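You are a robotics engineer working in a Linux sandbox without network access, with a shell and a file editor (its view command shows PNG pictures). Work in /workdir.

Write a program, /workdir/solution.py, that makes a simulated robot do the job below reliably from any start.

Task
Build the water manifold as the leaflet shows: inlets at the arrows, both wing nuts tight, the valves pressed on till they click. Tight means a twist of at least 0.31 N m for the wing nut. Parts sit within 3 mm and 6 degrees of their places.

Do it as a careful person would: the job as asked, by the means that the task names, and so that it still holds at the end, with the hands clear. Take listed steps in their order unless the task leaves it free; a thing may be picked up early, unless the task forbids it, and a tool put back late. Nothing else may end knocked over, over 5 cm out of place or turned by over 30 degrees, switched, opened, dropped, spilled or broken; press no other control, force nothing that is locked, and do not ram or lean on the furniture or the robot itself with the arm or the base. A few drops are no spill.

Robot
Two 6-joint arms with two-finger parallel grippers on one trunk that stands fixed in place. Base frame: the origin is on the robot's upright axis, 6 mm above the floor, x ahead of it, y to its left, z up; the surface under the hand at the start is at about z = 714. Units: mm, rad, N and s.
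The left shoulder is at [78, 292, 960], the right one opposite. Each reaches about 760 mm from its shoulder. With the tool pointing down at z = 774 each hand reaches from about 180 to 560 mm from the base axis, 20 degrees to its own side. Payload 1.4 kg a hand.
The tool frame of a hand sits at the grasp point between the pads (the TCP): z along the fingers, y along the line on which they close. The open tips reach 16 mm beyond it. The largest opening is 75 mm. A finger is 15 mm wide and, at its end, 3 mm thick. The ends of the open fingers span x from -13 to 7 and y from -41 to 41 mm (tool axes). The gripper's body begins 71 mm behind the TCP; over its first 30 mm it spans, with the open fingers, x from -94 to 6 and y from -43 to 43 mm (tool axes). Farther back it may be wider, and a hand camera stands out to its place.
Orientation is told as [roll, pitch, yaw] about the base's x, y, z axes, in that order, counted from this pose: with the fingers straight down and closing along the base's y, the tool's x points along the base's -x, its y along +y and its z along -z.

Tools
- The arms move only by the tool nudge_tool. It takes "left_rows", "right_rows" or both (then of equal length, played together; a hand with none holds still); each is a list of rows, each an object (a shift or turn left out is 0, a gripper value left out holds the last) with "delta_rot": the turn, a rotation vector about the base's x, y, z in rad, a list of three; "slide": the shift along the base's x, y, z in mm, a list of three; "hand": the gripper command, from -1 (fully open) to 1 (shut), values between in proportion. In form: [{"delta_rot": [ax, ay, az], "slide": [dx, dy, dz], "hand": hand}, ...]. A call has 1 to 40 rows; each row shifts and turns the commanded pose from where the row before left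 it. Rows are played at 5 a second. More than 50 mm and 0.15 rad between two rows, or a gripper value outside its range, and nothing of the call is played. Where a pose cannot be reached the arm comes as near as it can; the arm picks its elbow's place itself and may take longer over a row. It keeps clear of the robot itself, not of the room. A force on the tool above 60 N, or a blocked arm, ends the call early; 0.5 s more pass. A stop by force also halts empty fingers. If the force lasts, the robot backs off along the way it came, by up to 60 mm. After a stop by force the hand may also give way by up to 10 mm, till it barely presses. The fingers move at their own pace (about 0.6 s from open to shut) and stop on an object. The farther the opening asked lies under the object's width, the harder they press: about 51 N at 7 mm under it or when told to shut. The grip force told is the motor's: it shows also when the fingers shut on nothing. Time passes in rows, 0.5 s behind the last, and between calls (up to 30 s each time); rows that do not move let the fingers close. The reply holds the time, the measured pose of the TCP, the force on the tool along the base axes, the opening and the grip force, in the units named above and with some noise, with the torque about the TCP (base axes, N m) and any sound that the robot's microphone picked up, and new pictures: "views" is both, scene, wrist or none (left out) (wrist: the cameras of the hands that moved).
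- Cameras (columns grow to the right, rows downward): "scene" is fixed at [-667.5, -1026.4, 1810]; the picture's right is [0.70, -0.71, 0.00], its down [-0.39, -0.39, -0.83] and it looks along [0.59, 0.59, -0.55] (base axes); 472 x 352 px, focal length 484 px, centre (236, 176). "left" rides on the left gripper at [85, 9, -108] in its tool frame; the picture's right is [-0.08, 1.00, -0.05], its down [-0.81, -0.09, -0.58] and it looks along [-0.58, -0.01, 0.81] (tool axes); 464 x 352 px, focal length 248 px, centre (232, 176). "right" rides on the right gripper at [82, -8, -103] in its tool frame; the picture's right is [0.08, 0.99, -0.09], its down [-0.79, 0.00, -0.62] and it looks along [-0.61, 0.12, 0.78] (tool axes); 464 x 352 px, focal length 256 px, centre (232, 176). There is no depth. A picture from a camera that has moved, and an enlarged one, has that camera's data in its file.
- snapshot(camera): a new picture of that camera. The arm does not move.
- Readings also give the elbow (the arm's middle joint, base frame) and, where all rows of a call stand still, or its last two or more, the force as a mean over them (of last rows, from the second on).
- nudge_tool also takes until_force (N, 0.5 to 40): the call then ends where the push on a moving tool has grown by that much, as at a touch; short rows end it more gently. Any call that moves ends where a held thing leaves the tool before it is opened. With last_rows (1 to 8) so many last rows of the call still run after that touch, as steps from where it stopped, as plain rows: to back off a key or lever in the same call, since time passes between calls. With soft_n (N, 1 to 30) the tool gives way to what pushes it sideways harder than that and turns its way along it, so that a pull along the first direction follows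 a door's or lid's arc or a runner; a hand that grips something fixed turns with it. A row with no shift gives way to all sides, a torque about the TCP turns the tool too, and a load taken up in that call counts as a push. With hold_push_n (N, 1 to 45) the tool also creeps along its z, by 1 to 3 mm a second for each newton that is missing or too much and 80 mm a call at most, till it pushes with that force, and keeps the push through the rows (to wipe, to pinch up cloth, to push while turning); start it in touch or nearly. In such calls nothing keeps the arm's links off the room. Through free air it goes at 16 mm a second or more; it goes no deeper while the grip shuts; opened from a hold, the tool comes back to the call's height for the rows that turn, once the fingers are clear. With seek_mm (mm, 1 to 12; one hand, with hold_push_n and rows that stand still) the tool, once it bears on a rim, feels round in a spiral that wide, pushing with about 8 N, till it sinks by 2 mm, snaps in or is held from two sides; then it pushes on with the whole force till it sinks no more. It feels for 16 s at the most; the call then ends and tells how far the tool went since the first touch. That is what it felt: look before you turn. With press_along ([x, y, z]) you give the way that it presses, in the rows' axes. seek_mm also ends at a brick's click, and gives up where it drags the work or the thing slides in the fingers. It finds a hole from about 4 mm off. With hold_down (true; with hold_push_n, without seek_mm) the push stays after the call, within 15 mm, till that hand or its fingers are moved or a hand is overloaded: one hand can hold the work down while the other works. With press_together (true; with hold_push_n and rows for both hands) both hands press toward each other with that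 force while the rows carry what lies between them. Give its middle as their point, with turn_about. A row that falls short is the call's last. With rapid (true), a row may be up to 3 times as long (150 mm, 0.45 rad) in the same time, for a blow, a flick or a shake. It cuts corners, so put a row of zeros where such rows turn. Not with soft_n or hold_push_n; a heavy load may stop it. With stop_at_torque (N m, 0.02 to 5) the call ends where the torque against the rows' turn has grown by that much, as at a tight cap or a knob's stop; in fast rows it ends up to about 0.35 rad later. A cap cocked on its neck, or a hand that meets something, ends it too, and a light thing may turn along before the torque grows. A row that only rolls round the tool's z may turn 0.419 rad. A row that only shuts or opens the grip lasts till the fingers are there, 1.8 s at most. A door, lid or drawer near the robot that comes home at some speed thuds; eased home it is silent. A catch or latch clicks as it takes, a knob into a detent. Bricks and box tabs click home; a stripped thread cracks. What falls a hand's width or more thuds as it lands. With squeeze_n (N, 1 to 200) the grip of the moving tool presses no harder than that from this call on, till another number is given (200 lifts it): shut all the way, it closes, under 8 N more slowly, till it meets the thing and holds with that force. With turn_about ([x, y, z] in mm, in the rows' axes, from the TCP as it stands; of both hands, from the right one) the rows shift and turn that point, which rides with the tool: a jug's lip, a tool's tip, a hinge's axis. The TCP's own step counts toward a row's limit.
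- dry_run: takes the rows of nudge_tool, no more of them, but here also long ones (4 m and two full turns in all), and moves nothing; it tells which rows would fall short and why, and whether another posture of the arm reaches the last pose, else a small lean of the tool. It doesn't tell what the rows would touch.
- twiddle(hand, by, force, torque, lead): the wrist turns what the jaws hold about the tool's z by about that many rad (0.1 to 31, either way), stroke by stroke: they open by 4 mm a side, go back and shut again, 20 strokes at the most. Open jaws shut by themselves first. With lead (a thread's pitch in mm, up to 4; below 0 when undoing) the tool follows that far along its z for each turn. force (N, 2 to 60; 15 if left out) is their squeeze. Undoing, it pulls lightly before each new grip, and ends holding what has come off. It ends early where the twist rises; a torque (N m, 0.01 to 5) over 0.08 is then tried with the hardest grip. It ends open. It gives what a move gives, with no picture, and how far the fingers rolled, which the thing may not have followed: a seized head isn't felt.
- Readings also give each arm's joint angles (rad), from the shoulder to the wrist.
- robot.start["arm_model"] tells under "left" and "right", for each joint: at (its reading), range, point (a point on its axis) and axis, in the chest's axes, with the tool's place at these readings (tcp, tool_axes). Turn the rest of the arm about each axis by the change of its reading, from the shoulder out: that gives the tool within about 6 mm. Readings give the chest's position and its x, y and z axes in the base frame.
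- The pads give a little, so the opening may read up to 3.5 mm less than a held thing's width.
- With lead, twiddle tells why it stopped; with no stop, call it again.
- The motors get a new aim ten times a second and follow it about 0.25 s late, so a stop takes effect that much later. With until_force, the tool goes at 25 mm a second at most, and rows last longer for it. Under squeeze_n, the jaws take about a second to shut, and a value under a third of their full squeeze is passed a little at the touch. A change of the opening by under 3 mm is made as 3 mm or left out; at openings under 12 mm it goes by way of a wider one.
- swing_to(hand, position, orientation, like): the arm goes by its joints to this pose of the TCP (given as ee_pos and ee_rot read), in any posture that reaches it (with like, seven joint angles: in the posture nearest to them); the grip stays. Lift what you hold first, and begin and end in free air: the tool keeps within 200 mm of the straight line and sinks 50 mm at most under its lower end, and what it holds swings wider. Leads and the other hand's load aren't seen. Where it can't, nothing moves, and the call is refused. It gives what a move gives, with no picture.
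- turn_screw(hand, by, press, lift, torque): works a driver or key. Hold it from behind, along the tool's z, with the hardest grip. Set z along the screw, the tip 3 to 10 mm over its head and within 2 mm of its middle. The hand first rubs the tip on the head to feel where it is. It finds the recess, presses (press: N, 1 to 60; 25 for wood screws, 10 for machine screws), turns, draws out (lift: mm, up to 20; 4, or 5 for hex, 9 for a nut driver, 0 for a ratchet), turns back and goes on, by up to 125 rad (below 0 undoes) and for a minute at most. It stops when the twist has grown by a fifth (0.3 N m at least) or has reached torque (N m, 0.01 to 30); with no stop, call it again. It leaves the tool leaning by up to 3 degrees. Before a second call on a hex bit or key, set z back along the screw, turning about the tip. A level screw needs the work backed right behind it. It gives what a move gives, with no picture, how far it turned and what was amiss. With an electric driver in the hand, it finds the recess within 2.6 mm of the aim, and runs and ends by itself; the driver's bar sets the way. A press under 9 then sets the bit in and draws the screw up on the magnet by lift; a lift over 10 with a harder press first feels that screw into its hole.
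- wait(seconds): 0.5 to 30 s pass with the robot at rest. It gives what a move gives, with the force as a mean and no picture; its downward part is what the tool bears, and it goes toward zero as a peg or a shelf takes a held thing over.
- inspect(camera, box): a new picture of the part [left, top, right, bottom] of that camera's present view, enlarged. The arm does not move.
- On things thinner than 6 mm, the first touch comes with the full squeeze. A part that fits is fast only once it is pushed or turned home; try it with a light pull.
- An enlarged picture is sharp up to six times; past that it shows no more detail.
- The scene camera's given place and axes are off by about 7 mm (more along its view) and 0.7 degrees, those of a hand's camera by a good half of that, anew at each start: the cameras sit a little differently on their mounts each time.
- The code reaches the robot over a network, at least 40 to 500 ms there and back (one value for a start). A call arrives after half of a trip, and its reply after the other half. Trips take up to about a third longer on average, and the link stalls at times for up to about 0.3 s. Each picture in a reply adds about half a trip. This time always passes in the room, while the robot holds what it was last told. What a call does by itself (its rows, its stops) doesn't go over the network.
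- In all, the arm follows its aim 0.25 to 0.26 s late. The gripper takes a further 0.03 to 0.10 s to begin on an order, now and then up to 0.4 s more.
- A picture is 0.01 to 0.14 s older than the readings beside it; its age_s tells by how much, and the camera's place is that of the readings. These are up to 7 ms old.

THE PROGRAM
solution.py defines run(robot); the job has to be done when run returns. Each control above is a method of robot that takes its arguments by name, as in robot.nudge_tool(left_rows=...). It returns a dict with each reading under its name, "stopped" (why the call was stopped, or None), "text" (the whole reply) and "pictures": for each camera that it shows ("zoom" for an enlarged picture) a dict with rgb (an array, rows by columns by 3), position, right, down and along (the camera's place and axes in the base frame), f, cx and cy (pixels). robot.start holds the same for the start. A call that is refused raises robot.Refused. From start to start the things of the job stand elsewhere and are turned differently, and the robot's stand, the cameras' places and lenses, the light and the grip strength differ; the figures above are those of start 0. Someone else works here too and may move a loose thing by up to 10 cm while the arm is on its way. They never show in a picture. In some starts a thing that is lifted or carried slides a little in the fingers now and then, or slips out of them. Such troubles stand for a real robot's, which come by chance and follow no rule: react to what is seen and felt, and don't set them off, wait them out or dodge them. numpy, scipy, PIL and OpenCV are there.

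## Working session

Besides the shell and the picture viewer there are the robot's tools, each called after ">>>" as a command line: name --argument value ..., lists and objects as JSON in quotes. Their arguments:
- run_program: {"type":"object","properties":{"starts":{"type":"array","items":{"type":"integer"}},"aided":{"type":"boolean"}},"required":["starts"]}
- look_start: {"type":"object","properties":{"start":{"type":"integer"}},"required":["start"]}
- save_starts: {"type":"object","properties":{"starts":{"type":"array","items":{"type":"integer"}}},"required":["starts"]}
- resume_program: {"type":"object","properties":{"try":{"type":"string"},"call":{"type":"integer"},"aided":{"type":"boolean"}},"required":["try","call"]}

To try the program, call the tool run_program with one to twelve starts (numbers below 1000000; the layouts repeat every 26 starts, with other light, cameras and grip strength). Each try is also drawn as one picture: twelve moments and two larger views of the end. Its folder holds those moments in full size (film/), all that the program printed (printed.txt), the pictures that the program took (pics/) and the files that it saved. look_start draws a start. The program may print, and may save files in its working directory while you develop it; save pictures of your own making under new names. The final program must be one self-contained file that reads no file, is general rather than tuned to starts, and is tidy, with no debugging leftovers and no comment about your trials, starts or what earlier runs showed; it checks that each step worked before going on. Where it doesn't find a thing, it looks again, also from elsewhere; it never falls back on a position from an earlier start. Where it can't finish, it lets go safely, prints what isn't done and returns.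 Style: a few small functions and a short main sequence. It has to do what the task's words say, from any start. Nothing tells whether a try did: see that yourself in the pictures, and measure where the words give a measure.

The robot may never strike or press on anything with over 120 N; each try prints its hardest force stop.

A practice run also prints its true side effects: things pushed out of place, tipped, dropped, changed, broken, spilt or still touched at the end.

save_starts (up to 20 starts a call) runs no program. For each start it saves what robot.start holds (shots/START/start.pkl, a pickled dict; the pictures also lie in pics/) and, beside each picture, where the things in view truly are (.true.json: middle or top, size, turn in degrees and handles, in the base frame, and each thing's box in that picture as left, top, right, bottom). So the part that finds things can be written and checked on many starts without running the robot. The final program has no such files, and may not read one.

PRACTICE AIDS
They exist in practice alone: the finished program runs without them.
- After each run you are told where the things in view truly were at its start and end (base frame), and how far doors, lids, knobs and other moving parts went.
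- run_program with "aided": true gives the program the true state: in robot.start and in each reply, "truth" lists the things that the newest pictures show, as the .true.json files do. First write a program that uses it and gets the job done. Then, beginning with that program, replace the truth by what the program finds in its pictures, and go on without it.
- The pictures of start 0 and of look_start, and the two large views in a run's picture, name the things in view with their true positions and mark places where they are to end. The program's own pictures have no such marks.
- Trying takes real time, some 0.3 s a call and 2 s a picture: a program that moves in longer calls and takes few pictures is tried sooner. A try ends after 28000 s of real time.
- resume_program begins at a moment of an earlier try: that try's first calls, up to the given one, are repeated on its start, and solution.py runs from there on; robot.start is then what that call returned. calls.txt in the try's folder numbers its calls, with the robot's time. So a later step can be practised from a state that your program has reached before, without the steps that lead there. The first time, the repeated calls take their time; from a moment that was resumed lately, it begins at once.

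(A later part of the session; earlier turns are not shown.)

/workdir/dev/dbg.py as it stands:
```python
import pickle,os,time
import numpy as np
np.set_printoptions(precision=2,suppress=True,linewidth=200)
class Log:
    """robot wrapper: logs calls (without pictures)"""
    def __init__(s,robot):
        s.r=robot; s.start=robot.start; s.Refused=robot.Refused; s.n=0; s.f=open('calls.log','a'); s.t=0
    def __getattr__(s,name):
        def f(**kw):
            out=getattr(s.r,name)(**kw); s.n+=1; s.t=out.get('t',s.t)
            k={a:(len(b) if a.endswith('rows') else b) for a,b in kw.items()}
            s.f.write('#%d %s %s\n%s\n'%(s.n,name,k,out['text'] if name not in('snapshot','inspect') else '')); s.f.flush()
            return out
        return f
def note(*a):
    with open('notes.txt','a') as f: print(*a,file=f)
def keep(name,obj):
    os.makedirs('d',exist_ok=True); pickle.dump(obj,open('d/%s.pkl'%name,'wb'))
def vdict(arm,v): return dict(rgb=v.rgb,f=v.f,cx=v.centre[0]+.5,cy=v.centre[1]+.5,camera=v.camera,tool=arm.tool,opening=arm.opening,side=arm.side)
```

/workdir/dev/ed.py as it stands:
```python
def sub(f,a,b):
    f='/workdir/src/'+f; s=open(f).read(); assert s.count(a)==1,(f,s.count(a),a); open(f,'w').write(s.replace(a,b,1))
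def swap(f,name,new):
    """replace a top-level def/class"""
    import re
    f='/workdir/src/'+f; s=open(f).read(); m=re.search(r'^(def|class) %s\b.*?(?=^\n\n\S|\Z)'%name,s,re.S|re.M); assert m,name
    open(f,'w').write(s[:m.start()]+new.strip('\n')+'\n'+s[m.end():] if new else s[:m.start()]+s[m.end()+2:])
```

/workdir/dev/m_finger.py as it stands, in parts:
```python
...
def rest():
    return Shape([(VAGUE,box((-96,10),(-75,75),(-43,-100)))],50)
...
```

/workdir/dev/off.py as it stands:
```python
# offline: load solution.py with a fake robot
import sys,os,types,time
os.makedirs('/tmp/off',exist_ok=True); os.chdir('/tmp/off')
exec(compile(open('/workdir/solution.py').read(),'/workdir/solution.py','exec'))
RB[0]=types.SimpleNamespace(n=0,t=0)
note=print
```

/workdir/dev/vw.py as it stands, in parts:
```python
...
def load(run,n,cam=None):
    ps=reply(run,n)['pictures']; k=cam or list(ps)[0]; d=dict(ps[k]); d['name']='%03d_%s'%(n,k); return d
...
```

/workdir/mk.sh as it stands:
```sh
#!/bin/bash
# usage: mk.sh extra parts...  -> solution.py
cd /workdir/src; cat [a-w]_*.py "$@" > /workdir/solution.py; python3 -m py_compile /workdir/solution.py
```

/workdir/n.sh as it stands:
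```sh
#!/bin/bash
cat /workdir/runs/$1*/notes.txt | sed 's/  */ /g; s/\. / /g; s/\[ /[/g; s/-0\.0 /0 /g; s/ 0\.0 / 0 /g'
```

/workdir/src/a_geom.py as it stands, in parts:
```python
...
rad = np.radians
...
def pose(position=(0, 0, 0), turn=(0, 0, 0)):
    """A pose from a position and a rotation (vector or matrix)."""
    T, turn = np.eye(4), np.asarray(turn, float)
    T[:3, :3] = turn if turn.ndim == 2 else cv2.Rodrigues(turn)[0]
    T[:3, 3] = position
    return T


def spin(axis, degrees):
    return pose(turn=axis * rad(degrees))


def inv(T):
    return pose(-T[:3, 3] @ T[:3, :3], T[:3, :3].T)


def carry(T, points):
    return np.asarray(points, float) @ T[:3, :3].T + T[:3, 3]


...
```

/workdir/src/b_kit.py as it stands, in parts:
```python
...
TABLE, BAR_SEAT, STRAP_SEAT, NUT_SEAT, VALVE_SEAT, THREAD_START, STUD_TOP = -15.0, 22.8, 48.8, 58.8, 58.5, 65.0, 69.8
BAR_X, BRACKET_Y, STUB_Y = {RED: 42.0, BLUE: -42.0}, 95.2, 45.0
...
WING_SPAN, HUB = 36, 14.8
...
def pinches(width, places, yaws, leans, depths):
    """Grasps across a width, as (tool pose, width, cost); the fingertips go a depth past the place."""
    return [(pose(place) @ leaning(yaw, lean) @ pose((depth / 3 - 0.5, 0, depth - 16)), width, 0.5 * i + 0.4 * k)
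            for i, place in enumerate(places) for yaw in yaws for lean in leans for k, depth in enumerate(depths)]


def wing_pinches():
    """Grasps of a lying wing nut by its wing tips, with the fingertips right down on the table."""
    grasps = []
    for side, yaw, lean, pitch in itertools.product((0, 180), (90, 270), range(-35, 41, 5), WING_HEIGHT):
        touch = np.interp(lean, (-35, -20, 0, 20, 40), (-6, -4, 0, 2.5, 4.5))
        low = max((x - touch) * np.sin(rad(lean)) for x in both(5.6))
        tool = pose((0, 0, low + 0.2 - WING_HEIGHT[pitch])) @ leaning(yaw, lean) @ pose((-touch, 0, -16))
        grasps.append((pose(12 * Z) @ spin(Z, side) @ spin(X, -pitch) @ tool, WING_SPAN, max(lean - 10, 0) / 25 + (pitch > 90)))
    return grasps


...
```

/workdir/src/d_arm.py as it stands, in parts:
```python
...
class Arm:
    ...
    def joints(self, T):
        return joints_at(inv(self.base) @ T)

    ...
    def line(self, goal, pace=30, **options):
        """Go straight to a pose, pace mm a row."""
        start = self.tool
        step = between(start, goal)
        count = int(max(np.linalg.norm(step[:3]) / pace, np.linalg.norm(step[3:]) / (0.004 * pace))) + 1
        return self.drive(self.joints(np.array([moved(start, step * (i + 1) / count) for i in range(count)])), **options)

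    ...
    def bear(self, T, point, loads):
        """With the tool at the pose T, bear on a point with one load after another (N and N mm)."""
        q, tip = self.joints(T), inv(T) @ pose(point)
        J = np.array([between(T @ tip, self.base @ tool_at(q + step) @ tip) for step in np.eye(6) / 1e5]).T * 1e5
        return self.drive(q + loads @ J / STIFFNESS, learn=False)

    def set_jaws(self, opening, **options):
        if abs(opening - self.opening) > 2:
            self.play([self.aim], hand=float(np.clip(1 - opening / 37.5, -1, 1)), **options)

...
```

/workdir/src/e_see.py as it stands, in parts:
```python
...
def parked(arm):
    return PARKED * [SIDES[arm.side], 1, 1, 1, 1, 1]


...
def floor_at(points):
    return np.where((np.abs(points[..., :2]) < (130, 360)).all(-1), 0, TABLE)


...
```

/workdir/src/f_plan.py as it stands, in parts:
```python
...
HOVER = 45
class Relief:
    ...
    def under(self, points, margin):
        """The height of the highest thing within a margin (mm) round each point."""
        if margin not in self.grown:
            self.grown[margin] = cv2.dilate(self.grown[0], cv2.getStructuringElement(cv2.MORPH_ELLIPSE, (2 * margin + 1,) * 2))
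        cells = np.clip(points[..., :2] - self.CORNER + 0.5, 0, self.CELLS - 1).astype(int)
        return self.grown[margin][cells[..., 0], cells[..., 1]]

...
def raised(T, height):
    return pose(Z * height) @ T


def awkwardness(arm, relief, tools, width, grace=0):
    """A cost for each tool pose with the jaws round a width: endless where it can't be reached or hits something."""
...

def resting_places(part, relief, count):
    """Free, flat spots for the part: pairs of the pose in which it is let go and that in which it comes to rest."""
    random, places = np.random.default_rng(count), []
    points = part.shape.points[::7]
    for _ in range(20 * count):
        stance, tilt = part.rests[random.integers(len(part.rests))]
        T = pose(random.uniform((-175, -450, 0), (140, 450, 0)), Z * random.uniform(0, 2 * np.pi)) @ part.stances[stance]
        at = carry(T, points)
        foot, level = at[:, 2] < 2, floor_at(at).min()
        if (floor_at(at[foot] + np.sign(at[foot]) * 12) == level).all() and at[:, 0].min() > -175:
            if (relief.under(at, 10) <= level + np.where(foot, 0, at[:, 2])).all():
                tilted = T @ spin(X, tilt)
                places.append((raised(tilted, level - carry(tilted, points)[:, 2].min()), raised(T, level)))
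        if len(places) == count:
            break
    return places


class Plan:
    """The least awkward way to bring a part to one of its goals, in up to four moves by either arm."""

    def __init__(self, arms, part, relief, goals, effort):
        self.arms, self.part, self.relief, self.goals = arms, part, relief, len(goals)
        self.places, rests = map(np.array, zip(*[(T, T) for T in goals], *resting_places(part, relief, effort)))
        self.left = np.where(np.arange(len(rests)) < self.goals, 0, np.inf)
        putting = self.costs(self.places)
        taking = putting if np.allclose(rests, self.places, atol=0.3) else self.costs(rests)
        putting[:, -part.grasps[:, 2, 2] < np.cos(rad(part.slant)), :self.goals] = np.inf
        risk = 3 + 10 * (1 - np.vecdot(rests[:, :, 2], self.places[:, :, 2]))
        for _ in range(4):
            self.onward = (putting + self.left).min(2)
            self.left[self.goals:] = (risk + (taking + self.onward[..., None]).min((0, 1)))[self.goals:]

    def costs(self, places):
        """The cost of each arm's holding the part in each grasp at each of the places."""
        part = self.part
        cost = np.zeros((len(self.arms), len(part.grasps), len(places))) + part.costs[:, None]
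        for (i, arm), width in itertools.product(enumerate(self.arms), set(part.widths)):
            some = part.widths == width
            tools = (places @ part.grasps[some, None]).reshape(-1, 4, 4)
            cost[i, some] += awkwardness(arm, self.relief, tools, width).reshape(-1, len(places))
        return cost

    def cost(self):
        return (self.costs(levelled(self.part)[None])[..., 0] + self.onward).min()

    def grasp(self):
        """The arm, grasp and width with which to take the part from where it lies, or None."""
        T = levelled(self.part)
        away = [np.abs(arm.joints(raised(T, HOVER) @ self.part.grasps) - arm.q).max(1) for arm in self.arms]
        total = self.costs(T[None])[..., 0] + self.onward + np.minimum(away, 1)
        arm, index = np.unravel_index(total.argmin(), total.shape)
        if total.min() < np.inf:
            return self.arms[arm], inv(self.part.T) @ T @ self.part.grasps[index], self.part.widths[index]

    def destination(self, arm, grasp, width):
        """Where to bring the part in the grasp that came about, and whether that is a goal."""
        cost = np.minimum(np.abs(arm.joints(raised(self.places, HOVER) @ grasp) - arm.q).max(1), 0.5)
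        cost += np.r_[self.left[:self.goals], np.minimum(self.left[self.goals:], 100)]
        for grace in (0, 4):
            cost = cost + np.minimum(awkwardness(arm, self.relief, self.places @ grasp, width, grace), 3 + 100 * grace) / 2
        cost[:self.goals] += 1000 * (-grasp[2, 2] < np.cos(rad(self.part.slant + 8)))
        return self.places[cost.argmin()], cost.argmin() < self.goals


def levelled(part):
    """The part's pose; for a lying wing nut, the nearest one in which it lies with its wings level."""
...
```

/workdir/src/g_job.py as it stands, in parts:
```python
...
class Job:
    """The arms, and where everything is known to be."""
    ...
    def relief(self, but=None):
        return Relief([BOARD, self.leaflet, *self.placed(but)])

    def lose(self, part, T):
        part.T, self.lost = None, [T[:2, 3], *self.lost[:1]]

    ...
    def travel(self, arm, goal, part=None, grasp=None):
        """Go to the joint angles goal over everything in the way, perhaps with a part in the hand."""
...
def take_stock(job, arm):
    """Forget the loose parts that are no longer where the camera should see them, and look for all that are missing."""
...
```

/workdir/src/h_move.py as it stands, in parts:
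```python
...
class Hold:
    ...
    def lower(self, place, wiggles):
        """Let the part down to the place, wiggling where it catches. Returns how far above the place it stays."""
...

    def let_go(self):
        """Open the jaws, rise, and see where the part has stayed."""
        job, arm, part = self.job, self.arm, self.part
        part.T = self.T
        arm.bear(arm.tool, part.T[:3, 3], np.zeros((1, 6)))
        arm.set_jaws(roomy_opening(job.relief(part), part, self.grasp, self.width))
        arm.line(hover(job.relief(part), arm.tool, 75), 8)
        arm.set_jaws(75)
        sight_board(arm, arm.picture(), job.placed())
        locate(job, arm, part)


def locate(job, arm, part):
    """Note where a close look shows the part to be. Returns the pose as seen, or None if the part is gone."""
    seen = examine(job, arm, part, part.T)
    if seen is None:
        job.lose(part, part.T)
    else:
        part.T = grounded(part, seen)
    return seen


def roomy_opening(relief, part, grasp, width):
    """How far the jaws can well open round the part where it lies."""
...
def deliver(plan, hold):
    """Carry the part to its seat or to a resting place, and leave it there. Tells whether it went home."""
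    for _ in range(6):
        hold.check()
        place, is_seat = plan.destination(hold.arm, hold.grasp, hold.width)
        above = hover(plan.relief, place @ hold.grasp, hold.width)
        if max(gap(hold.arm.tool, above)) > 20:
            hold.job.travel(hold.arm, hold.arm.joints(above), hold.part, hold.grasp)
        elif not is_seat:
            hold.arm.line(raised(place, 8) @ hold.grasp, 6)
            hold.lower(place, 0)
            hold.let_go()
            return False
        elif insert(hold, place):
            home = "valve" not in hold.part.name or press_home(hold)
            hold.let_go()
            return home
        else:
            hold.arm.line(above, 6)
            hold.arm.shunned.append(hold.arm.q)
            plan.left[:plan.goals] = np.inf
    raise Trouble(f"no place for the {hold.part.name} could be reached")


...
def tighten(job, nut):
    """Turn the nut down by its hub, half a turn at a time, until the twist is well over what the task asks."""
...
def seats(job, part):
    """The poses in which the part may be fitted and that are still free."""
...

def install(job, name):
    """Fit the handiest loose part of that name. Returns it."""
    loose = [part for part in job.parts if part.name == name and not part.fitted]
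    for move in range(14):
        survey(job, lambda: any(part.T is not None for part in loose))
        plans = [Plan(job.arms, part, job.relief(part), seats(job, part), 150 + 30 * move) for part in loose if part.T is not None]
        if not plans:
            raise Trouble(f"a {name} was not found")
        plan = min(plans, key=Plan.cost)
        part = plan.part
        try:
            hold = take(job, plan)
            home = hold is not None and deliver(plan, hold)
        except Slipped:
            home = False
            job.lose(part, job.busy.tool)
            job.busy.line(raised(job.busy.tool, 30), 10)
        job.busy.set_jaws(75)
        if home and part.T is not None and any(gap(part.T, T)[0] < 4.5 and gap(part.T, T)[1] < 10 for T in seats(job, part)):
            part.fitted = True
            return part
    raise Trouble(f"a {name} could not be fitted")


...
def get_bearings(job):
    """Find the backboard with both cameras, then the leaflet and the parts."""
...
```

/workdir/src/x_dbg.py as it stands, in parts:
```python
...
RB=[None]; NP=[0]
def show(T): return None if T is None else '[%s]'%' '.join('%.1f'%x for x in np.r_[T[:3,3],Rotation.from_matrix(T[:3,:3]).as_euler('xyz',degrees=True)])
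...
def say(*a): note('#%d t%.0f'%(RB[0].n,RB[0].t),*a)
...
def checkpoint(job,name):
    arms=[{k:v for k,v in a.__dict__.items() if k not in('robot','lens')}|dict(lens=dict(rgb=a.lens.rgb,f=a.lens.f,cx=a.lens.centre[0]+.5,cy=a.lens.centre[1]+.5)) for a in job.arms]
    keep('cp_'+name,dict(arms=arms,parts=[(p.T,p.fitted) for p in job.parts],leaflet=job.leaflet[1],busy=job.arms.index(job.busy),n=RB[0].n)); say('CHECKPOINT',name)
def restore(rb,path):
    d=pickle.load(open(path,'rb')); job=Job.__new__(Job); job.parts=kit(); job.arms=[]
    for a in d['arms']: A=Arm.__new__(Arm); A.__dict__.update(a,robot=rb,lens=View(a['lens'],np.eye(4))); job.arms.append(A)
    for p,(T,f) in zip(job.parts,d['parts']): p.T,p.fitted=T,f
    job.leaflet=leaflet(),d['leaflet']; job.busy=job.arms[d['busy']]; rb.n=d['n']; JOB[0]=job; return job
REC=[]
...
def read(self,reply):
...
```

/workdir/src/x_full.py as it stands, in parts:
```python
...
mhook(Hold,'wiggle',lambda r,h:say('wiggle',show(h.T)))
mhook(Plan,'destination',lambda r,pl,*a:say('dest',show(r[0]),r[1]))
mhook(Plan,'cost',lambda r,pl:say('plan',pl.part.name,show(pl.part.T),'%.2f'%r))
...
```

```bash
cd /workdir/dev && cat > e1.py <<'EOF'
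from ed import *
swap('f_plan.py','resting_places','''
def resting_places(part, relief, tries):
    """Free, flat spots for the part: pairs of the pose in which it is let go and that in which it comes to rest."""
    random, places, points = np.random.default_rng(tries), [], part.shape.points[::7]
    for _ in range(tries):
        stance, tilt = part.rests[random.integers(len(part.rests))]
        x, y, yaw = random.triangular(-175, -175, 140), random.uniform(-450, 450), random.uniform(0, 360)
        T = pose((x, y, 0)) @ spin(Z, yaw) @ part.stances[stance]
        at = carry(T, points)
        foot, level = at[:, 2] < 2, floor_at(at).min()
        if (floor_at(at[foot] + np.sign(at[foot]) * 12) == level).all() and at[:, 0].min() > -175:
            if (relief.under(at, 12) <= level + np.where(foot, 0, at[:, 2])).all():
                tilted = T @ spin(X, tilt)
                places.append((raised(tilted, level - carry(tilted, points)[:, 2].min()), raised(T, level)))
    return places
''')
swap('f_plan.py','Plan','''
class Plan:
    """The least awkward way to bring a part to one of its seats, in up to four moves by either arm."""

    def __init__(self, arms, part, relief, seats, effort):
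        self.arms, self.part, self.relief, self.seats = arms, part, relief, len(seats)
        pairs = [(T, T) for T in (*seats, part.T)] + resting_places(part, relief, 25 * effort)
        self.places, self.rests = map(np.array, zip(*pairs))
        self.left, some = np.where(np.arange(len(pairs)) < self.seats, 0, np.inf), np.arange(self.seats + 1, self.seats + effort)
        putting = self.costs(self.places[:self.seats + effort])
        putting[:, -part.grasps[:, 2, 2] < np.cos(rad(part.slant)), :self.seats] = np.inf
        taking = self.costs(self.rests[some])
        for _ in range(4):
            self.onward = (putting + self.left[:self.seats + effort]).min(2)
            self.rate(some, taking)

    def rate(self, some, taking):
        """Work out what is left to do from some of the resting places, given the costs of taking the part there."""
        risk = 3 + 10 * (1 - np.vecdot(self.rests[some, :, 2], self.places[some, :, 2]))
        self.left[some] = risk + (taking + self.onward[..., None]).min((0, 1))

    def costs(self, places):
        """The cost of each arm's holding the part in each grasp at each of the places."""
        part = self.part
        cost = np.zeros((len(self.arms), len(part.grasps), len(places))) + part.costs[:, None]
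        for (i, arm), width in itertools.product(enumerate(self.arms), set(part.widths)):
            some = part.widths == width
            tools = (places @ part.grasps[some, None]).reshape(-1, 4, 4)
            cost[i, some] += awkwardness(arm, self.relief, tools, width).reshape(some.sum(), -1)
        return cost

    def cost(self):
        return (self.costs(levelled(self.part)[None])[..., 0] + self.onward).min()

    def grasp(self):
        """The arm, grasp and width with which to take the part from where it lies, or None."""
        T = levelled(self.part)
        away = [np.abs(arm.joints(raised(T, HOVER) @ self.part.grasps) - arm.q).max(1) for arm in self.arms]
        total = self.costs(T[None])[..., 0] + self.onward + np.minimum(away, 1)
        arm, index = np.unravel_index(total.argmin(), total.shape)
        if total.min() < np.inf:
            return self.arms[arm], inv(self.part.T) @ T @ self.part.grasps[index], self.part.widths[index]

    def destination(self, arm, grasp, width):
        """The number of the place to which to bring the part in the grasp that came about; the seats come first."""
        strict, lenient = (awkwardness(arm, self.relief, self.places @ grasp, width, grace) for grace in (0, 4))
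        lenient[:self.seats] += 1000 * (-grasp[2, 2] < np.cos(rad(self.part.slant + 8)))
        cost = (np.minimum(strict, lenient + 3) + lenient) / 2
        fresh = [i for i in np.argsort(cost)[:80] if i > self.seats and self.left[i] == np.inf]
        self.rate(fresh, self.costs(self.rests[fresh]))
        cost += np.minimum(np.abs(arm.joints(raised(self.places, HOVER) @ grasp) - arm.q).max(1), 0.25) * 4
        cost += np.r_[self.left[:self.seats], np.minimum(self.left[self.seats:], 100)]
        cost[self.seats] = 200    # back where it came from
        return cost.argmin()
''')
sub('h_move.py','''        place, is_seat = plan.destination(hold.arm, hold.grasp, hold.width)
''','''        index = plan.destination(hold.arm, hold.grasp, hold.width)
        place = plan.places[index]
''')
sub('h_move.py','''        elif not is_seat:
            hold.arm.line(raised(place, 8) @ hold.grasp, 6)
            hold.lower(place, 0)
            hold.let_go()
''','''        elif index >= plan.seats:
            hold.arm.line(raised(place, 8) @ hold.grasp, 6)
            hold.lower(place, 0)
            hold.let_go(inv(place) @ plan.rests[index])
''')
sub('h_move.py','plan.left[:plan.goals]','plan.left[:plan.seats]')
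sub('h_move.py','''    def let_go(self):
        """Open the jaws, rise, and see where the part has stayed."""
        job, arm, part = self.job, self.arm, self.part
        part.T = self.T
        arm.bear(arm.tool, part.T[:3, 3], np.zeros((1, 6)))
        arm.set_jaws(roomy_opening(job.relief(part), part, self.grasp, self.width))
''','''    def let_go(self, fall=np.eye(4)):
        """Open the jaws, rise, and see where the part has stayed."""
        job, arm, part = self.job, self.arm, self.part
        part.T = self.T
        arm.bear(arm.tool, part.T[:3, 3], np.zeros((1, 6)))
        arm.set_jaws(roomy_opening(job.relief(part), part, self.grasp, self.width))
        part.T = part.T @ fall
''')
sub('h_move.py','''    if seen is None:
        job.lose(part, part.T)
    else:''','''    if seen is None:
        job.lose(part, part.T)
        take_stock(job, arm)
    else:''')
sub('x_full.py',"say('dest',show(r[0]),r[1])","say('dest',show(pl.places[r]),r-pl.seats,'%.1f'%pl.left[r])")
sub('x_dbg.py',"job.busy=job.arms[d['busy']];","job.busy=job.arms[d['busy']]; job.lost=[];")
EOF
python3 e1.py; cd ..; cat > src/x_res.py <<'EOF'
# resume from a checkpoint named in /workdir/resume.txt
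def run(robot):
    RB[0]=Log(robot); job=restore(RB[0],open('/workdir/resume.txt').read().strip())
    for a in job.arms: a.read(robot.start)
    try: build(job); say('END')
    except Exception as e:
        import traceback; say('CRASH',repr(e),'' if isinstance(e,Trouble) else traceback.format_exc()[-700:])
    keep('rec',REC)
EOF
cd dev; python3 - <<'EOF'
from ed import *
swap('h_move.py','run','''
def build(job):
    for name in [part.name for part in job.parts if not part.fitted]:
        part = install(job, name)
        if name == "wing nut":
            tighten(job, part)
    job.travel(job.busy, parked(job.busy))


def run(robot):
    job = Job(robot)
    get_bearings(job)
    build(job)
''')
EOF
cd ..; ./mk.sh x_dbg.py x_full.py; cd dev; cat > t9.py <<'EOF'
exec(open('off.py').read())
job=restore(RB[0],'/workdir/runs/%s.pkl'%sys.argv[1])
for p in job.parts:
    if p.fitted or p.T is None: continue
    t=time.time(); pl=Plan(job.arms,p,job.relief(p),seats(job,p),150); pl.cost(); print('   ',round(time.time()-t,1),len(p.grasps),len(pl.places),np.isfinite(pl.left).sum(),np.isfinite(pl.onward).sum(1),np.isfinite(pl.costs(levelled(p)[None])).sum((1,2)))
EOF
python3 t9.py 034_start2/d/cp_4; python3 t9.py 034_start7/d/cp_1
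```

```text
#226 t0 plan wing nut [-88.2 -274.0 7.5 90.8 -4.6 12.5] 4.20
    0.7 164 972 195 [103 101] [ 0 42]
#226 t0 plan wing nut [-76.6 376.6 -7.7 89.6 1.2 -105.8] inf
    0.6 164 916 194 [103  97] [0 0]
#226 t0 plan red valve [-44.7 401.7 -3.7 89.2 17.8 91.6] 8.48
    2.2 900 725 151 [478 459] [6 0]
#226 t0 plan red valve [47.1 358.4 12.3 110.2 29.3 149.3] 8.53
    2.0 900 680 151 [468 464] [10  0]
#226 t0 plan blue valve [87.5 -326.2 0.1 0.2 -0.4 -167.0] 0.00
    2.1 900 669 151 [468 464] [  0 144]
#226 t0 plan blue valve [31.1 -340.0 0.1 0.2 -0.5 177.1] 0.00
    2.0 900 675 151 [468 465] [  0 154]Traceback (most recent call last):
  File "/workdir/dev/t9.py", line 5, in <module>
    t=time.time(); pl=Plan(job.arms,p,job.relief(p),seats(job,p),150); pl.cost(); print('   ',round(time.time()-t,1),len(p.grasps),len(pl.places),np.isfinite(pl.left).sum(),np.isfinite(pl.onward).sum(1),np.isfinite(pl.costs(levelled(p)[None])).sum((1,2)))
                      ~~~~^^^^^^^^^^^^^^^^^^^^^^^^^^^^^^^^^^^^^^^^^^^
  File "/workdir/solution.py", line 829, in __init__
    taking = self.costs(self.rests[some])
                        ~~~~~~~~~~^^^^^^
IndexError: index 15 is out of bounds for axis 0 with size 15
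```

```bash
cd /workdir; ./n.sh 034_start7 | grep -v sight | grep -v refit | head -24 | cut -c1-700; python3 -c "
import cv2
a=cv2.imread('runs/034_start7/film.png'); print(a.shape); cv2.imwrite('pics/m.png',a[a.shape[0]*3//5-30:])"
```

```text
#32 t65 search blue bar [-5.3 -206.1 0 0.4 -0.9 -0.2] 0.66 vis 1.00
#33 t65 search blue bar [47.6 -356.8 -25.5 -4.1 6.2 -4.2] 0.36 vis 0.45
#34 t65 search blue bar [18.0 -342.0 13.2 -5.8 0.3 -4.8] 0.27 vis 0.56
#35 t65 search blue valve [-2.1 -244.7 21.0 -76.7 25.4 5.9] 0.38 vis 1.00
#36 t65 search blue valve [16.5 -340.6 0.5 0.3 -0.2 -164.8] 0.97 vis 1.00
#37 t65 search blue valve [134.1 -381.3 -2.4 87.8 16.6 -93.4] 0.93 vis 0.80
#38 t65 search strap [50.0 -254.3 11.6 -2.3 -0.3 0.6] 0.94 vis 1.00
#39 t65 search strap [-91.4 -258.8 0.6 93.2 0.1 -22.3] 0.13 vis 0.50
#40 t65 search strap [-5.4 -230.2 -1.0 86.6 -7.2 178.9] 0.38 vis 0.53
#41 t65 search strap [125.7 -186.7 15.9 89.0 3.1 88.1] 0.74 vis 0.93
#42 t65 search wing nut [-81.7 -271.5 6.4 91.6 8.5 -175.2] 0.87 vis 1.00
#43 t65 search wing nut [2.1 -219.9 8.5 80.0 20.2 157.5] 0.30 vis 1.00
#44 t65 search wing nut [-132.3 -325.8 -15.6 5.4 2.6 -92.7] 0.51 vis 0.23
#47 t87 search blue bar [-9.7 -205.6 -0.2 -0.4 -0.2 -0.1] 0.76 vis 0.79
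#48 t87 search strap [193.5 -473.4 -7.5 83.1 -1.1 86.4] 0.11 vis 1.00
#49 t87 search wing nut [204.2 -479.8 -9.8 90.1 27.0 -36.3] 0.24 vis 1.00
#53 t101 search red bar [-8.1 205.5 1.8 -1.1 0.1 0.0] 0.79 vis 1.00
#54 t101 search red valve [61.5 423.9 -0.9 -87.7 17.9 113.0] 0.96 vis 1.00
#55 t101 search red valve [-41.9 375.9 -0.9 89.6 19.4 155.2] 0.89 vis 1.00
#56 t101 search strap [44.7 282.8 7.8 0.7 -0.4 33.9] 0.99 vis 0.88
#57 t101 search wing nut [-83.2 333.3 4.0 88.1 5.2 -116.1] 0.83 vis 0.93
#57 t101 found [('blue bar', '[-9.7 -205.6 0.4 -0.4 -0.2 -0.1]'), ('red bar', '[-8.1 205.5 0.4 -1.1 0.1 0.0]'), ('strap', '[50.0 -254.3 11.6 -2.3 -0.3 0.6]'), ('strap', '[44.7 282.8 7.8 0.7 -0.4 33.9]'), ('wing nut', '[-81.7 -271.5 7.6 91.6 8.5 -175.2]'), ('wing nut', '[-83.2 333.3 7.3 88.1 5.2 -116.1]'), ('red valve', '[61.5 423.9 -4.3 -87.7 17.9 113.0]'), ('red valve', '[-41.9 375.9 -3.4 89.6 19.4 155.2]'), ('blue valve', '[16.5 -340.6 0.1 0.3 -0.2 -164.8]'), ('blue valve', '[134.1 -381.3 -4.3 87.8 16.6 -93.4]')]
#57 t101 CHECKPOINT 0
#57 t101 plan blue bar [-9.7 -205.6 0.4 -0.4 -0.2 -0.1] 0.02
(1000, 1280, 3)
```

View /workdir/pics/m.png

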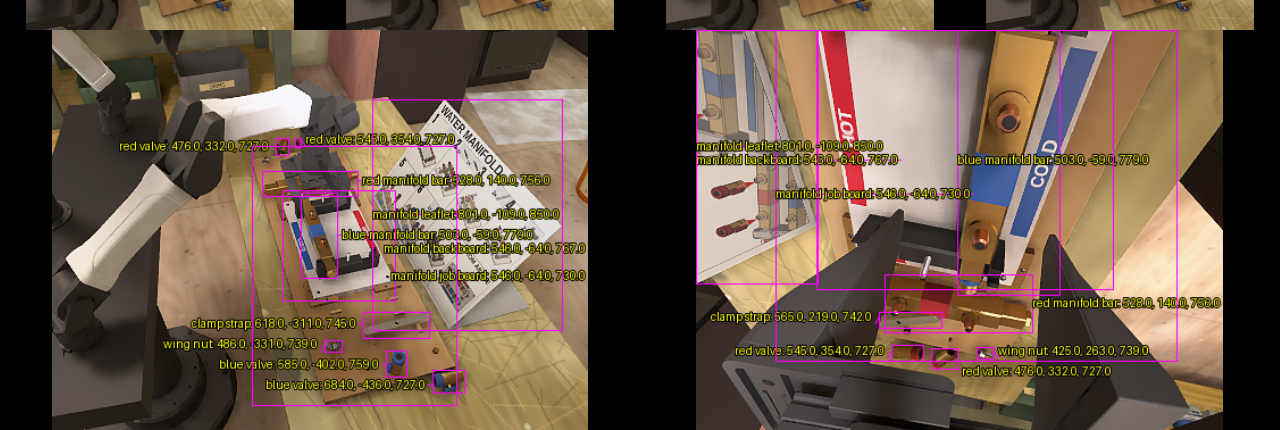

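```bash
cd /workdir/dev && cat > e1.py <<'EOF'
from ed import *
sub('f_plan.py','''    def __init__(self, arms, part, relief, seats, effort):
        self.arms, self.part, self.relief, self.seats = arms, part, relief, len(seats)
        pairs = [(T, T) for T in (*seats, part.T)] + resting_places(part, relief, 25 * effort)
        self.places, self.rests = map(np.array, zip(*pairs))
        self.left, some = np.where(np.arange(len(pairs)) < self.seats, 0, np.inf), np.arange(self.seats + 1, self.seats + effort)
        putting = self.costs(self.places[:self.seats + effort])
        putting[:, -part.grasps[:, 2, 2] < np.cos(rad(part.slant)), :self.seats] = np.inf
        taking = self.costs(self.rests[some])
        for _ in range(4):
            self.onward = (putting + self.left[:self.seats + effort]).min(2)
            self.rate(some, taking)
''','''    def __init__(self, arms, part, relief, seats, stopovers, effort):
        self.arms, self.part, self.relief, self.seats, self.origin = arms, part, relief, len(seats), len(seats + stopovers)
        pairs = [(T, T) for T in (*seats, *stopovers, part.T)] + resting_places(part, relief, 25 * effort)
        self.places, self.rests = map(np.array, zip(*pairs))
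        self.left = np.where(np.arange(len(pairs)) < self.seats, 0, np.inf)
        putting, taking = self.costs(self.places[:effort]), self.costs(self.rests[self.seats:effort])
        putting[:, -part.grasps[:, 2, 2] < np.cos(rad(part.slant)), :self.seats] = np.inf
        for _ in range(4):
            self.onward = (putting + self.left[:effort]).min(2)
            self.rate(slice(self.seats, effort), taking)
''')
sub('f_plan.py','if i > self.seats and','if i > self.origin and')
sub('f_plan.py','''        cost[self.seats] = 200    # back where it came from
''','''        cost[self.origin] = 200
''')
sub('f_plan.py','reshape(some.sum(), -1)','reshape(some.sum(), len(places))')
sub('h_move.py','elif index >= plan.seats:','elif index >= plan.origin:')
sub('h_move.py','''            return home
''','''            return home and index < plan.seats
''')
sub('h_move.py','''def install(job, name):''','''def stopovers(job, part):
    """The first bar may change hands in the other one's seat."""
    return [] if any(other.fitted for other in job.parts) else [pose((-BAR_X[part.colour], 0, BAR_SEAT)) @ spin(Z, 90)]


def install(job, name):''')
sub('h_move.py','''Plan(job.arms, part, job.relief(part), seats(job, part), 150 + 30 * move) for part in loose if part.T is not None]''',
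'''Plan(job.arms, part, job.relief(part), seats(job, part), stopovers(job, part), 200 + 30 * move)
                 for part in loose if part.T is not None]''')
sub('h_move.py','''def build(job):
''','''def build(job):
    job.parts[:2] = sorted(job.parts[:2], key=lambda part: BAR_X[part.colour] * job.busy.base[0, 3])    # the far bar first
''')
sub('b_kit.py','''        grasps.append((pose(12 * Z) @ spin(Z, side) @ spin(X, -pitch) @ tool, WING_SPAN, max(lean - 10, 0) / 25 + (pitch > 90)))
    return grasps''','''        grasps.append((pose(12 * Z) @ spin(Z, side) @ spin(X, -pitch) @ tool, WING_SPAN, max(lean - 10, 0) / 25 + (pitch > 90)))
    endwise = pinches(17, [(0, 0, 0)], (0, 180), range(0, 31, 10), (4,))
    return grasps + [(pose(9.5 * Z) @ spin(Z, side) @ spin(X, -90) @ tool, width, 2) for side in (0, 180) for tool, width, _ in endwise]''')
sub('b_kit.py','''by its wing tips, with the fingertips right down on the table."""''','''by its wing tips, with the fingertips right down on the table, or else endwise."""''')
sub('x_dbg.py',"parts=[(p.T,p.fitted) for p in job.parts]","parts=[(p.T,p.fitted) for p in sorted(job.parts[:2],key=lambda p:p.name)+job.parts[2:]]")
EOF
python3 e1.py; sed -i 's/seats(job,p),150/seats(job,p),stopovers(job,p) if "bar" in p.name else [],200/' t9.py; cd ..; ./mk.sh x_dbg.py x_full.py; cd dev; python3 t9.py 034_start2/d/cp_4 | head -4; python3 t9.py 034_start7/d/cp_0
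```

```text
#226 t0 plan wing nut [-88.2 -274.0 7.5 90.8 -4.6 12.5] 4.20
    0.7 180 1208 198 [112 108] [ 0 43]
#226 t0 plan wing nut [-76.6 376.6 -7.7 89.6 1.2 -105.8] 11.20
    0.8 180 1131 197 [112 107] [6 0]
#57 t0 plan blue bar [-9.7 -205.6 0.4 -0.4 -0.2 -0.1] 0.02
    0.4 201 15 15 [ 25 138] [ 0 55]
#57 t0 plan red bar [-8.1 205.5 0.4 -1.1 0.1 0.0] 8.75
    0.5 201 15 15 [ 88 138] [63  5]
#57 t0 plan strap [50.0 -254.3 11.6 -2.3 -0.3 0.6] 0.25
    2.3 540 140 134 [452 476] [ 0 86]
#57 t0 plan strap [44.7 282.8 7.8 0.7 -0.4 33.9] 0.25
    2.4 540 140 134 [464 458] [94  0]
#57 t0 plan wing nut [-81.7 -271.5 7.6 91.6 8.5 -175.2] 7.22
    0.7 180 999 194 [100  99] [ 0 40]
#57 t0 plan wing nut [-83.2 333.3 7.3 88.1 5.2 -116.1] 5.81
    0.7 180 964 194 [103  99] [31  0]
#57 t0 plan red valve [61.5 423.9 -4.3 -87.7 17.9 113.0] 7.92
    2.6 900 741 198 [467 475] [9 0]
#57 t0 plan red valve [-41.9 375.9 -3.4 89.6 19.4 155.2] 7.80
    2.4 900 759 199 [471 473] [18  0]
#57 t0 plan blue valve [16.5 -340.6 0.1 0.3 -0.2 -164.8] 0.24
    2.8 900 698 198 [467 477] [ 0 70]
#57 t0 plan blue valve [134.1 -381.3 -4.3 87.8 16.6 -93.4] inf
    2.2 900 698 195 [467 475] [0 0]
```

```bash
cd /workdir; sed -i '/a.read(robot.start)/d' src/x_res.py; echo /workdir/runs/034_start0/d/cp_4.pkl > resume.txt; ./mk.sh x_dbg.py x_full.py x_res.py; sed -n 199,202p runs/034_start0/calls.txt | cut -c1-100
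```

```text
199 313.2 s snapshot
200 313.4 s inspect
201 315.2 s nudge_tool
202 321.9 s nudge_tool
```

>>> resume_program --try "034_start0" --call 200

```text
start 0: the program ran to its end; ended at 1076 s after 492 calls; force stops 0; side effects: none; picture: runs/035_start0/film.png
truly, at the start (base frame, mm): red manifold bar middle [402.0, 173.0, 752.0], turned -178.0 degrees; blue manifold bar middle [415.0, -237.0, 752.0], turned -178.0 degrees; clamp strap middle [426.0, 224.0, 742.0], turned 89.0 degrees; clamp strap middle [455.0, -297.0, 742.0], turned 93.0 degrees; wing nut middle [288.0, 261.0, 736.0], turned -115.0 degrees; wing nut middle [318.0, -321.0, 736.0], turned -37.0 degrees; red valve middle [340.0, 351.0, 724.0], turned -89.0 degrees; red valve middle [457.0, 287.0, 739.0], turned 144.0 degrees; blue valve middle [472.0, -338.0, 756.0], turned -80.0 degrees; blue valve middle [583.0, -347.0, 724.0], turned -16.0 degrees; manifold backboard middle [409.0, -32.0, 763.0], turned -88.0 degrees; manifold job board middle [409.0, -32.0, 726.0], turned -88.0 degrees; work light middle [158.0, -712.0, 882.0], turned -42.0 degrees
truly, at the end (base frame, mm): red manifold bar middle [451.0, -21.0, 775.0], turned -88.0 degrees; blue manifold bar middle [367.0, -24.0, 775.0], turned -88.0 degrees; clamp strap middle [407.0, 63.0, 783.0], turned 92.0 degrees; clamp strap middle [412.0, -126.0, 782.0], turned 91.0 degrees; wing nut middle [293.0, 262.0, 736.0], turned -114.0 degrees; wing nut middle [412.0, -126.0, 797.0], turned 158.0 degrees; red valve middle [340.0, 351.0, 724.0], turned -89.0 degrees; red valve middle [458.0, 287.0, 739.0], turned 143.0 degrees; blue valve middle [472.0, -338.0, 756.0], turned -80.0 degrees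; blue valve middle [583.0, -347.0, 724.0], turned -16.0 degrees; manifold backboard middle [409.0, -31.0, 763.0], turned -88.0 degrees; manifold job board middle [409.0, -32.0, 726.0], turned -88.0 degrees; work light battery release button middle [15.0, -784.0, 1029.0], slid to -0.0 (shut 0.0, open 3.0)
truly, parts that move: work light battery release button slides from 0 (shut) to 3 (open) mm: -0 at the start, -0 to -0 on the way, -0 at the end
```

```bash
cd /workdir; ./n.sh 035_start0 | grep -v " sight" | cut -c1-170 | head -70
```

```text
#200 t0 plan wing nut [-93.6 -280.3 7.5 91.4 -2.5 -39.3] 4.20
#200 t0 plan wing nut [-104.6 293.9 7.3 87.5 7.3 -118.0] 7.22
#203 t324 refit wing nut [-91.5 -284.6 5.3 87.8 -3.3 -38.4] d [2.1 -4.2 -2.3 -3.3 1.7 0.6] 0.55
#212 t338 take wing nut ('right', '[0.6 10.7 15.3 -179.9 50.9 87.2]', 36.0, 34.6, '[-101.2 -298.4 58.9 -179.7 -35.1 50.8]')
#214 t338 refit wing nut [-92.1 -285.4 47.7 86.0 -2.8 -36.3] d [0.1 1.6 0.6 -0.1 -0.2 2.6] 0.62
#214 t338 dest [-90.6 -441.8 -13.7 15.0 0 30.8] 3 3.3
#217 t342 refit wing nut [-94.1 -439.8 31.1 17.8 -0.3 31.7] d [-0.8 0.5 0.4 2.3 1.0 0.8] 0.59
#217 t342 dest [-86.5 -403.5 -13.7 15.0 0 36.0] 572 3.3
#220 t344 refit wing nut [-85.0 -402.6 32.9 16.4 -1.1 36.0] d [-0.3 0.7 0.2 1.7 0 0.1] 0.63
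#220 t344 dest [-86.5 -403.5 -13.7 15.0 0 36.0] 572 3.3
#222 t348 lower [-3.1 -0.3 2.3 -0.2 0.3 -0.4] [-6.3 4.4 14.5]
#228 t354 refit wing nut [-88.2 -403.3 -14.1 -3.4 -3.6 26.8] d [1.4 0.5 -1.4 -0.9 -5.2 -9.0] 0.63
#228 t354 plan wing nut [-88.2 -403.3 -14.5 -3.4 -3.6 26.8] 0.01
#228 t354 plan wing nut [-104.6 293.9 7.3 87.5 7.3 -118.0] 7.22
#231 t364 refit wing nut [-88.3 -400.8 -15.6 0.2 -2.0 17.0] d [-0.1 2.4 -1.1 2.7 2.8 -9.7] 0.74
#239 t374 take wing nut ('right', '[-1.8 0 18.0 -179.7 5.0 -179.9]', 14.8, 14.0, '[-91.2 -400.7 45.7 179.6 6.9 -163.0]')
#241 t374 refit wing nut [-89.7 -399.6 28.2 2.0 0.8 18.5] d [-0.7 0.3 0.4 0.5 3.0 1.5] 0.74
#241 t374 dest [0.0 -95.2 65.0 0 0.0 0.0] -48 0.0
#244 t378 refit wing nut [-3.5 -93.0 110.2 1.4 -0.5 -0.9] d [0.5 0.6 0.3 1.3 -0.8 -1.4] 0.66
#244 t378 dest [0.0 -95.2 65.0 0 0.0 0.0] -48 0.0
#247 t381 refit wing nut [-1.8 -96.2 77.5 -2.7 0.3 -1.0] d [-0.8 -0.8 0.4 -2.8 0.4 -0.9] 0.73
#254 t389 lower [0.6 0.9 -0.4 0.2 -0.3 0.0] [-1.1 -0.7 1.4]
#254 t389 insert True [0.6 0.9 -0.4 0.2 -0.3 0.0]
#260 t394 refit wing nut [0.8 -94.6 64.4 2.0 1.4 0.2] d [0.2 -0.3 -0.2 1.9 1.7 0.1] 0.69
#260 t394 FITTED wing nut [0.8 -94.6 64.4 2.0 1.4 0.2]
#264 t401 nutsight [0.2 -95.4 66.1 -0.1 -0.3 0.5] 0.74
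#273 t422 nutsight [-0.5 -95.9 65.6 -1.2 0 108.2] 0.62
#283 t443 nutsight [-0.5 -95.7 65.1 -0.7 -0.2 108.2] 0.61
#293 t464 nutsight [-0.7 -95.7 64.5 0 0.2 112.7] 0.52
#302 t486 nutsight [-0.5 -95.5 64.1 -0.5 -0.4 102.7] 0.66
#307 t498 TEXT right hand out of reach: row 1 (row 1: the arm can't take that pose from this posture; short by 0 mm and 0.052 rad) []
#311 t506 nutsight [-0.8 -95.8 63.4 -0.2 0.4 111.6] 0.47
#319 t527 nutsight [-0.4 -95.7 62.7 0 0.0 103.7] 0.59
#329 t548 nutsight [-0.9 -95.6 62.6 -0.6 0.2 112.1] 0.55
#337 t568 nutsight [-0.6 -95.6 62.1 -0.9 0.1 105.9] 0.63
#345 t587 nutsight [-0.7 -95.5 61.8 -0.8 -0.1 106.1] 0.61
#353 t606 nutsight [-1.0 -95.7 61.0 0.9 0.2 104.1] 0.51
#361 t626 nutsight [-0.8 -95.4 60.4 0.4 0.1 89.8] 0.49
#366 t639 TEXT right hand out of reach: row 1 (row 1: the arm can't take that pose from this posture; short by 0 mm and 0.052 rad) []
#370 t647 nutsight [-0.6 -95.1 60.4 -0.5 -0.1 126.7] 0.66
#378 t667 nutsight [-0.8 -95.2 60.0 -0.3 0.1 89.9] 0.48
#386 t686 nutsight [-0.8 -95.3 60.1 -0.1 0.3 155.4] 0.61
#391 t699 TEXT stopped in row 7 (right hand): the torque grew by the amount asked []
#394 t702 TIGHT
#394 t702 CHECKPOINT 5
#394 t702 plan wing nut [-104.6 293.9 7.3 87.5 7.3 -118.0] 7.22
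#398 t711 refit wing nut [-102.2 290.3 6.5 88.0 13.7 -116.8] d [2.4 -3.6 -0.8 5.5 -3.4 1.1] 0.62
#406 t724 take wing nut ('left', '[-2.2 8.9 12.8 -2.7 -86.9 106.3]', 36.0, 34.6, '[-112.3 295.4 60.6 180.0 -5.3 153.5]')
#408 t724 refit wing nut [-100.9 289.6 51.1 91.4 17.9 -116.3] d [0.2 -0.3 0.2 2.2 -5.1 -0.5] 0.91
#408 t724 dest [-104.6 293.9 7.3 87.5 7.3 -118.0] 0 13.1
#411 t730 lower [0.1 -0.9 3.0 0 0.4 -0.0] [1.2 0 4.6]
#417 t734 refit wing nut [-105.1 293.9 7.0 87.2 14.3 -117.9] d [-0.6 0.9 -3.3 6.3 -3.4 0.1] 0.61
#417 t734 plan wing nut [-105.1 293.9 7.3 87.2 14.3 -117.9] 7.22
#420 t738 refit wing nut [-104.9 292.0 7.1 87.7 16.9 -118.7] d [0.2 -1.8 -0.2 2.1 -1.7 -0.9] 0.70
#429 t751 take wing nut ('left', '[-2.6 8.4 11.2 -5.8 -87.3 112.6]', 36.0, 34.6, '[-115.9 297.5 59.6 179.8 -4.7 151.7]')
#431 t751 refit wing nut [-105.6 291.9 50.2 91.3 18.2 -117.7] d [0.7 -0.5 -0.2 -0.4 -3.5 -0.1] 0.86
#431 t751 dest [-105.1 293.9 7.3 87.2 14.3 -117.9] 0 14.3
#433 t755 lower [1.1 -1.1 0.8 0 -0.1 -0.2] [-0.1 -2 3 ]
#439 t760 refit wing nut [-104.3 293.9 6.7 88.8 16.3 -116.9] d [-0.3 1.2 -1.4 1.1 -2.2 0.8] 0.72
#439 t760 plan wing nut [-104.3 293.9 7.3 88.8 16.3 -116.9] 7.22
#442 t764 refit wing nut [-104.1 292.2 7.0 88.5 17.4 -117.5] d [0.2 -1.7 -0.3 1.1 -0.3 -0.5] 0.71
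#451 t777 take wing nut ('left', '[-2.7 8.6 8.5 -0.6 -86.7 107.8]', 36.0, 34.6, '[-111.2 296.6 61.9 179.8 -4.6 152.9]')
#453 t777 refit wing nut [-103.5 292.5 53.1 92.4 17.0 -117.2] d [0.3 -0.4 0.4 -2.0 -3.0 -0.8] 0.90
#453 t777 dest [-104.3 293.9 7.3 88.8 16.3 -116.9] 0 14.3
#455 t782 lower [1.2 0.4 0.6 0 -0.2 -0.0] [-1 -1.9 2.7]
#461 t786 refit wing nut [-103.5 295.0 7.2 87.9 17.2 -117.8] d [-0.4 0.7 -0.7 1.1 0.5 -0.6] 0.74
#461 t786 plan wing nut [-103.5 295.0 7.3 87.9 17.2 -117.8] 7.22
#464 t790 refit wing nut [-102.9 294.4 7.2 87.3 17.3 -117.8] d [0.5 -0.7 -0.1 0.4 0.4 0.2] 0.73
#473 t804 take wing nut ('left', '[-2.5 8.1 9.4 -2.5 -88.2 109.6]', 36.0, 34.6, '[-114.0 299.5 60.3 179.8 -4.7 152.9]')
#475 t804 refit wing nut [-105.8 295.2 51.4 91.4 18.1 -116.7] d [0.3 -0.2 0 -1.2 -4.2 -0.1] 0.90
```

```bash
cd /workdir; cat > dev/rec.py <<'EOF'
import pickle,sys,glob,numpy as np
from scipy.spatial.transform import Rotation
np.set_printoptions(precision=2,suppress=True,linewidth=200)
R=pickle.load(open(glob.glob('/workdir/runs/%s*'%sys.argv[1])[0]+'/d/rec.pkl','rb')); a,b=map(int,sys.argv[2].split('-'))
for r in R:
    if a<=r['n']<=b and (len(sys.argv)<4 or sys.argv[3] in str(r['o'])):
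        T=r['tool']; print(r['n'],r['side'][0],' '.join('%.1f'%x for x in np.r_[T[:3,3],Rotation.from_matrix(T[:3,:3]@np.diag([-1,1,-1])).as_euler('xyz',degrees=True)]),'j7 %.2f'%r['q'][5],'F',' '.join('%.0f'%x for x in r['F']),'Mz %.2f'%r['M'][2],'' if r['ok'] else 'STOP',*r['o'].values())
EOF
python3 dev/rec.py 035 345-394
```

```text
346 r -1.0 -95.6 83.9 0.2 -0.1 109.0 j7 -1.39 F 2 2 0 Mz -0.06 
347 r -0.2 -95.1 79.6 0.0 -0.1 108.5 j7 -1.38 F 0 0 2 Mz 0.06 
348 r -0.7 -95.4 79.3 0.1 -0.1 108.3 j7 -1.37 F -1 -1 2 Mz 0.05  200
349 r -0.8 -94.4 78.1 0.0 -0.3 -70.5 j7 1.53 F 2 1 -0 Mz 0.11  0.8
350 r 0.4 -95.9 78.0 0.0 -0.3 -71.6 j7 1.55 F 3 1 -0 Mz 0.05 
351 r 0.8 -95.2 86.8 -0.0 -0.2 108.2 j7 -1.38 F 4 3 -1 Mz -0.05 
354 r 0.6 -97.3 84.8 0.4 0.1 102.8 j7 -1.28 F -4 -2 0 Mz 0.07 
355 r 0.1 -95.5 78.8 0.1 -0.0 102.2 j7 -1.27 F -1 -0 2 Mz 0.04 
356 r -1.0 -95.9 78.2 0.2 0.0 102.0 j7 -1.27 F 1 1 4 Mz 0.04  200
357 r -1.3 -94.2 77.2 0.0 -0.5 -70.4 j7 1.53 F 2 1 -0 Mz 0.06  0.8
358 r 0.6 -94.8 77.2 0.4 -0.5 -71.3 j7 1.55 F 3 2 -0 Mz 0.07 
359 r 1.8 -95.5 86.5 -0.1 -0.1 108.4 j7 -1.38 F 4 2 -1 Mz -0.09 
362 r -0.1 -95.4 86.0 0.0 0.0 91.1 j7 -1.08 F -4 -2 1 Mz 0.06 
363 r -1.7 -96.0 77.8 0.1 0.1 90.2 j7 -1.07 F -0 -0 2 Mz 0.09 
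364 r -1.3 -95.9 77.5 -0.1 0.0 89.9 j7 -1.07 F 2 1 5 Mz -0.03  200
365 r -1.6 -93.0 76.2 0.1 -0.0 -70.2 j7 1.53 F 2 3 -1 Mz 0.12  0.8
367 r -2.0 -93.2 75.9 0.0 -0.0 -70.8 j7 1.54 F 0 0 0 Mz 0.02 STOP
368 r -0.5 -94.1 88.2 -0.5 -0.0 108.9 j7 -1.38 F 4 2 -0 Mz -0.02 
371 r 0.7 -94.6 84.6 0.2 0.1 126.8 j7 -1.70 F 4 2 -1 Mz -0.03 
372 r -1.6 -95.3 77.9 0.1 -0.1 126.8 j7 -1.69 F 0 0 2 Mz 0.04 
373 r -1.2 -95.1 77.5 -0.0 -0.1 126.7 j7 -1.69 F -1 0 2 Mz 0.04  200
374 r -0.2 -95.6 76.8 0.5 -0.9 -69.2 j7 1.51 F 3 2 -0 Mz 0.37  0.8
375 r 1.7 -95.6 76.8 0.5 -1.0 -71.3 j7 1.55 F 3 1 -1 Mz 0.06 
376 r 0.8 -96.3 88.1 -0.2 0.0 108.5 j7 -1.38 F 4 3 -0 Mz -0.07 
379 r -1.4 -96.9 85.4 0.0 -0.0 91.1 j7 -1.09 F -4 -2 0 Mz 0.02 
380 r 0.1 -95.8 77.1 0.3 0.1 90.2 j7 -1.07 F -3 -2 -0 Mz 0.08 
381 r -0.3 -95.9 76.6 0.3 0.1 90.2 j7 -1.07 F -4 -3 3 Mz 0.15  200
382 r -2.3 -92.4 75.4 1.3 -2.0 -57.3 j7 1.32 F 7 2 -0 Mz 2.39  0.8
383 r 8.6 -97.9 74.3 1.4 -1.7 -71.8 j7 1.55 F 4 2 -2 Mz 0.07 
384 r 1.8 -94.1 87.5 -0.1 -0.1 108.3 j7 -1.38 F 5 2 -1 Mz -0.07 
387 r -2.8 -95.2 85.4 0.1 -0.1 -23.4 j7 0.74 F 4 2 -1 Mz 0.05 
388 r 0.4 -93.9 81.5 0.5 -0.4 -23.6 j7 0.75 F -4 -2 0 Mz 0.00 
389 r -1.7 -95.2 76.8 -0.2 0.2 -23.0 j7 0.73 F -5 -2 0 Mz -0.07 
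390 r -1.8 -95.5 76.8 -0.2 0.3 -22.9 j7 0.73 F -4 -1 1 Mz -0.09  200
392 r -3.9 -93.0 76.2 0.4 -0.3 -44.3 j7 1.09 F 2 2 -1 Mz 0.29 STOP 0.8
393 r -3.6 -93.0 76.4 0.4 -0.4 -44.1 j7 1.09 F -0 0 -0 Mz 0.01 
394 r -4.9 -93.3 103.1 0.0 -0.2 -44.0 j7 1.08 F 0 1 -2 Mz -0.03 
```

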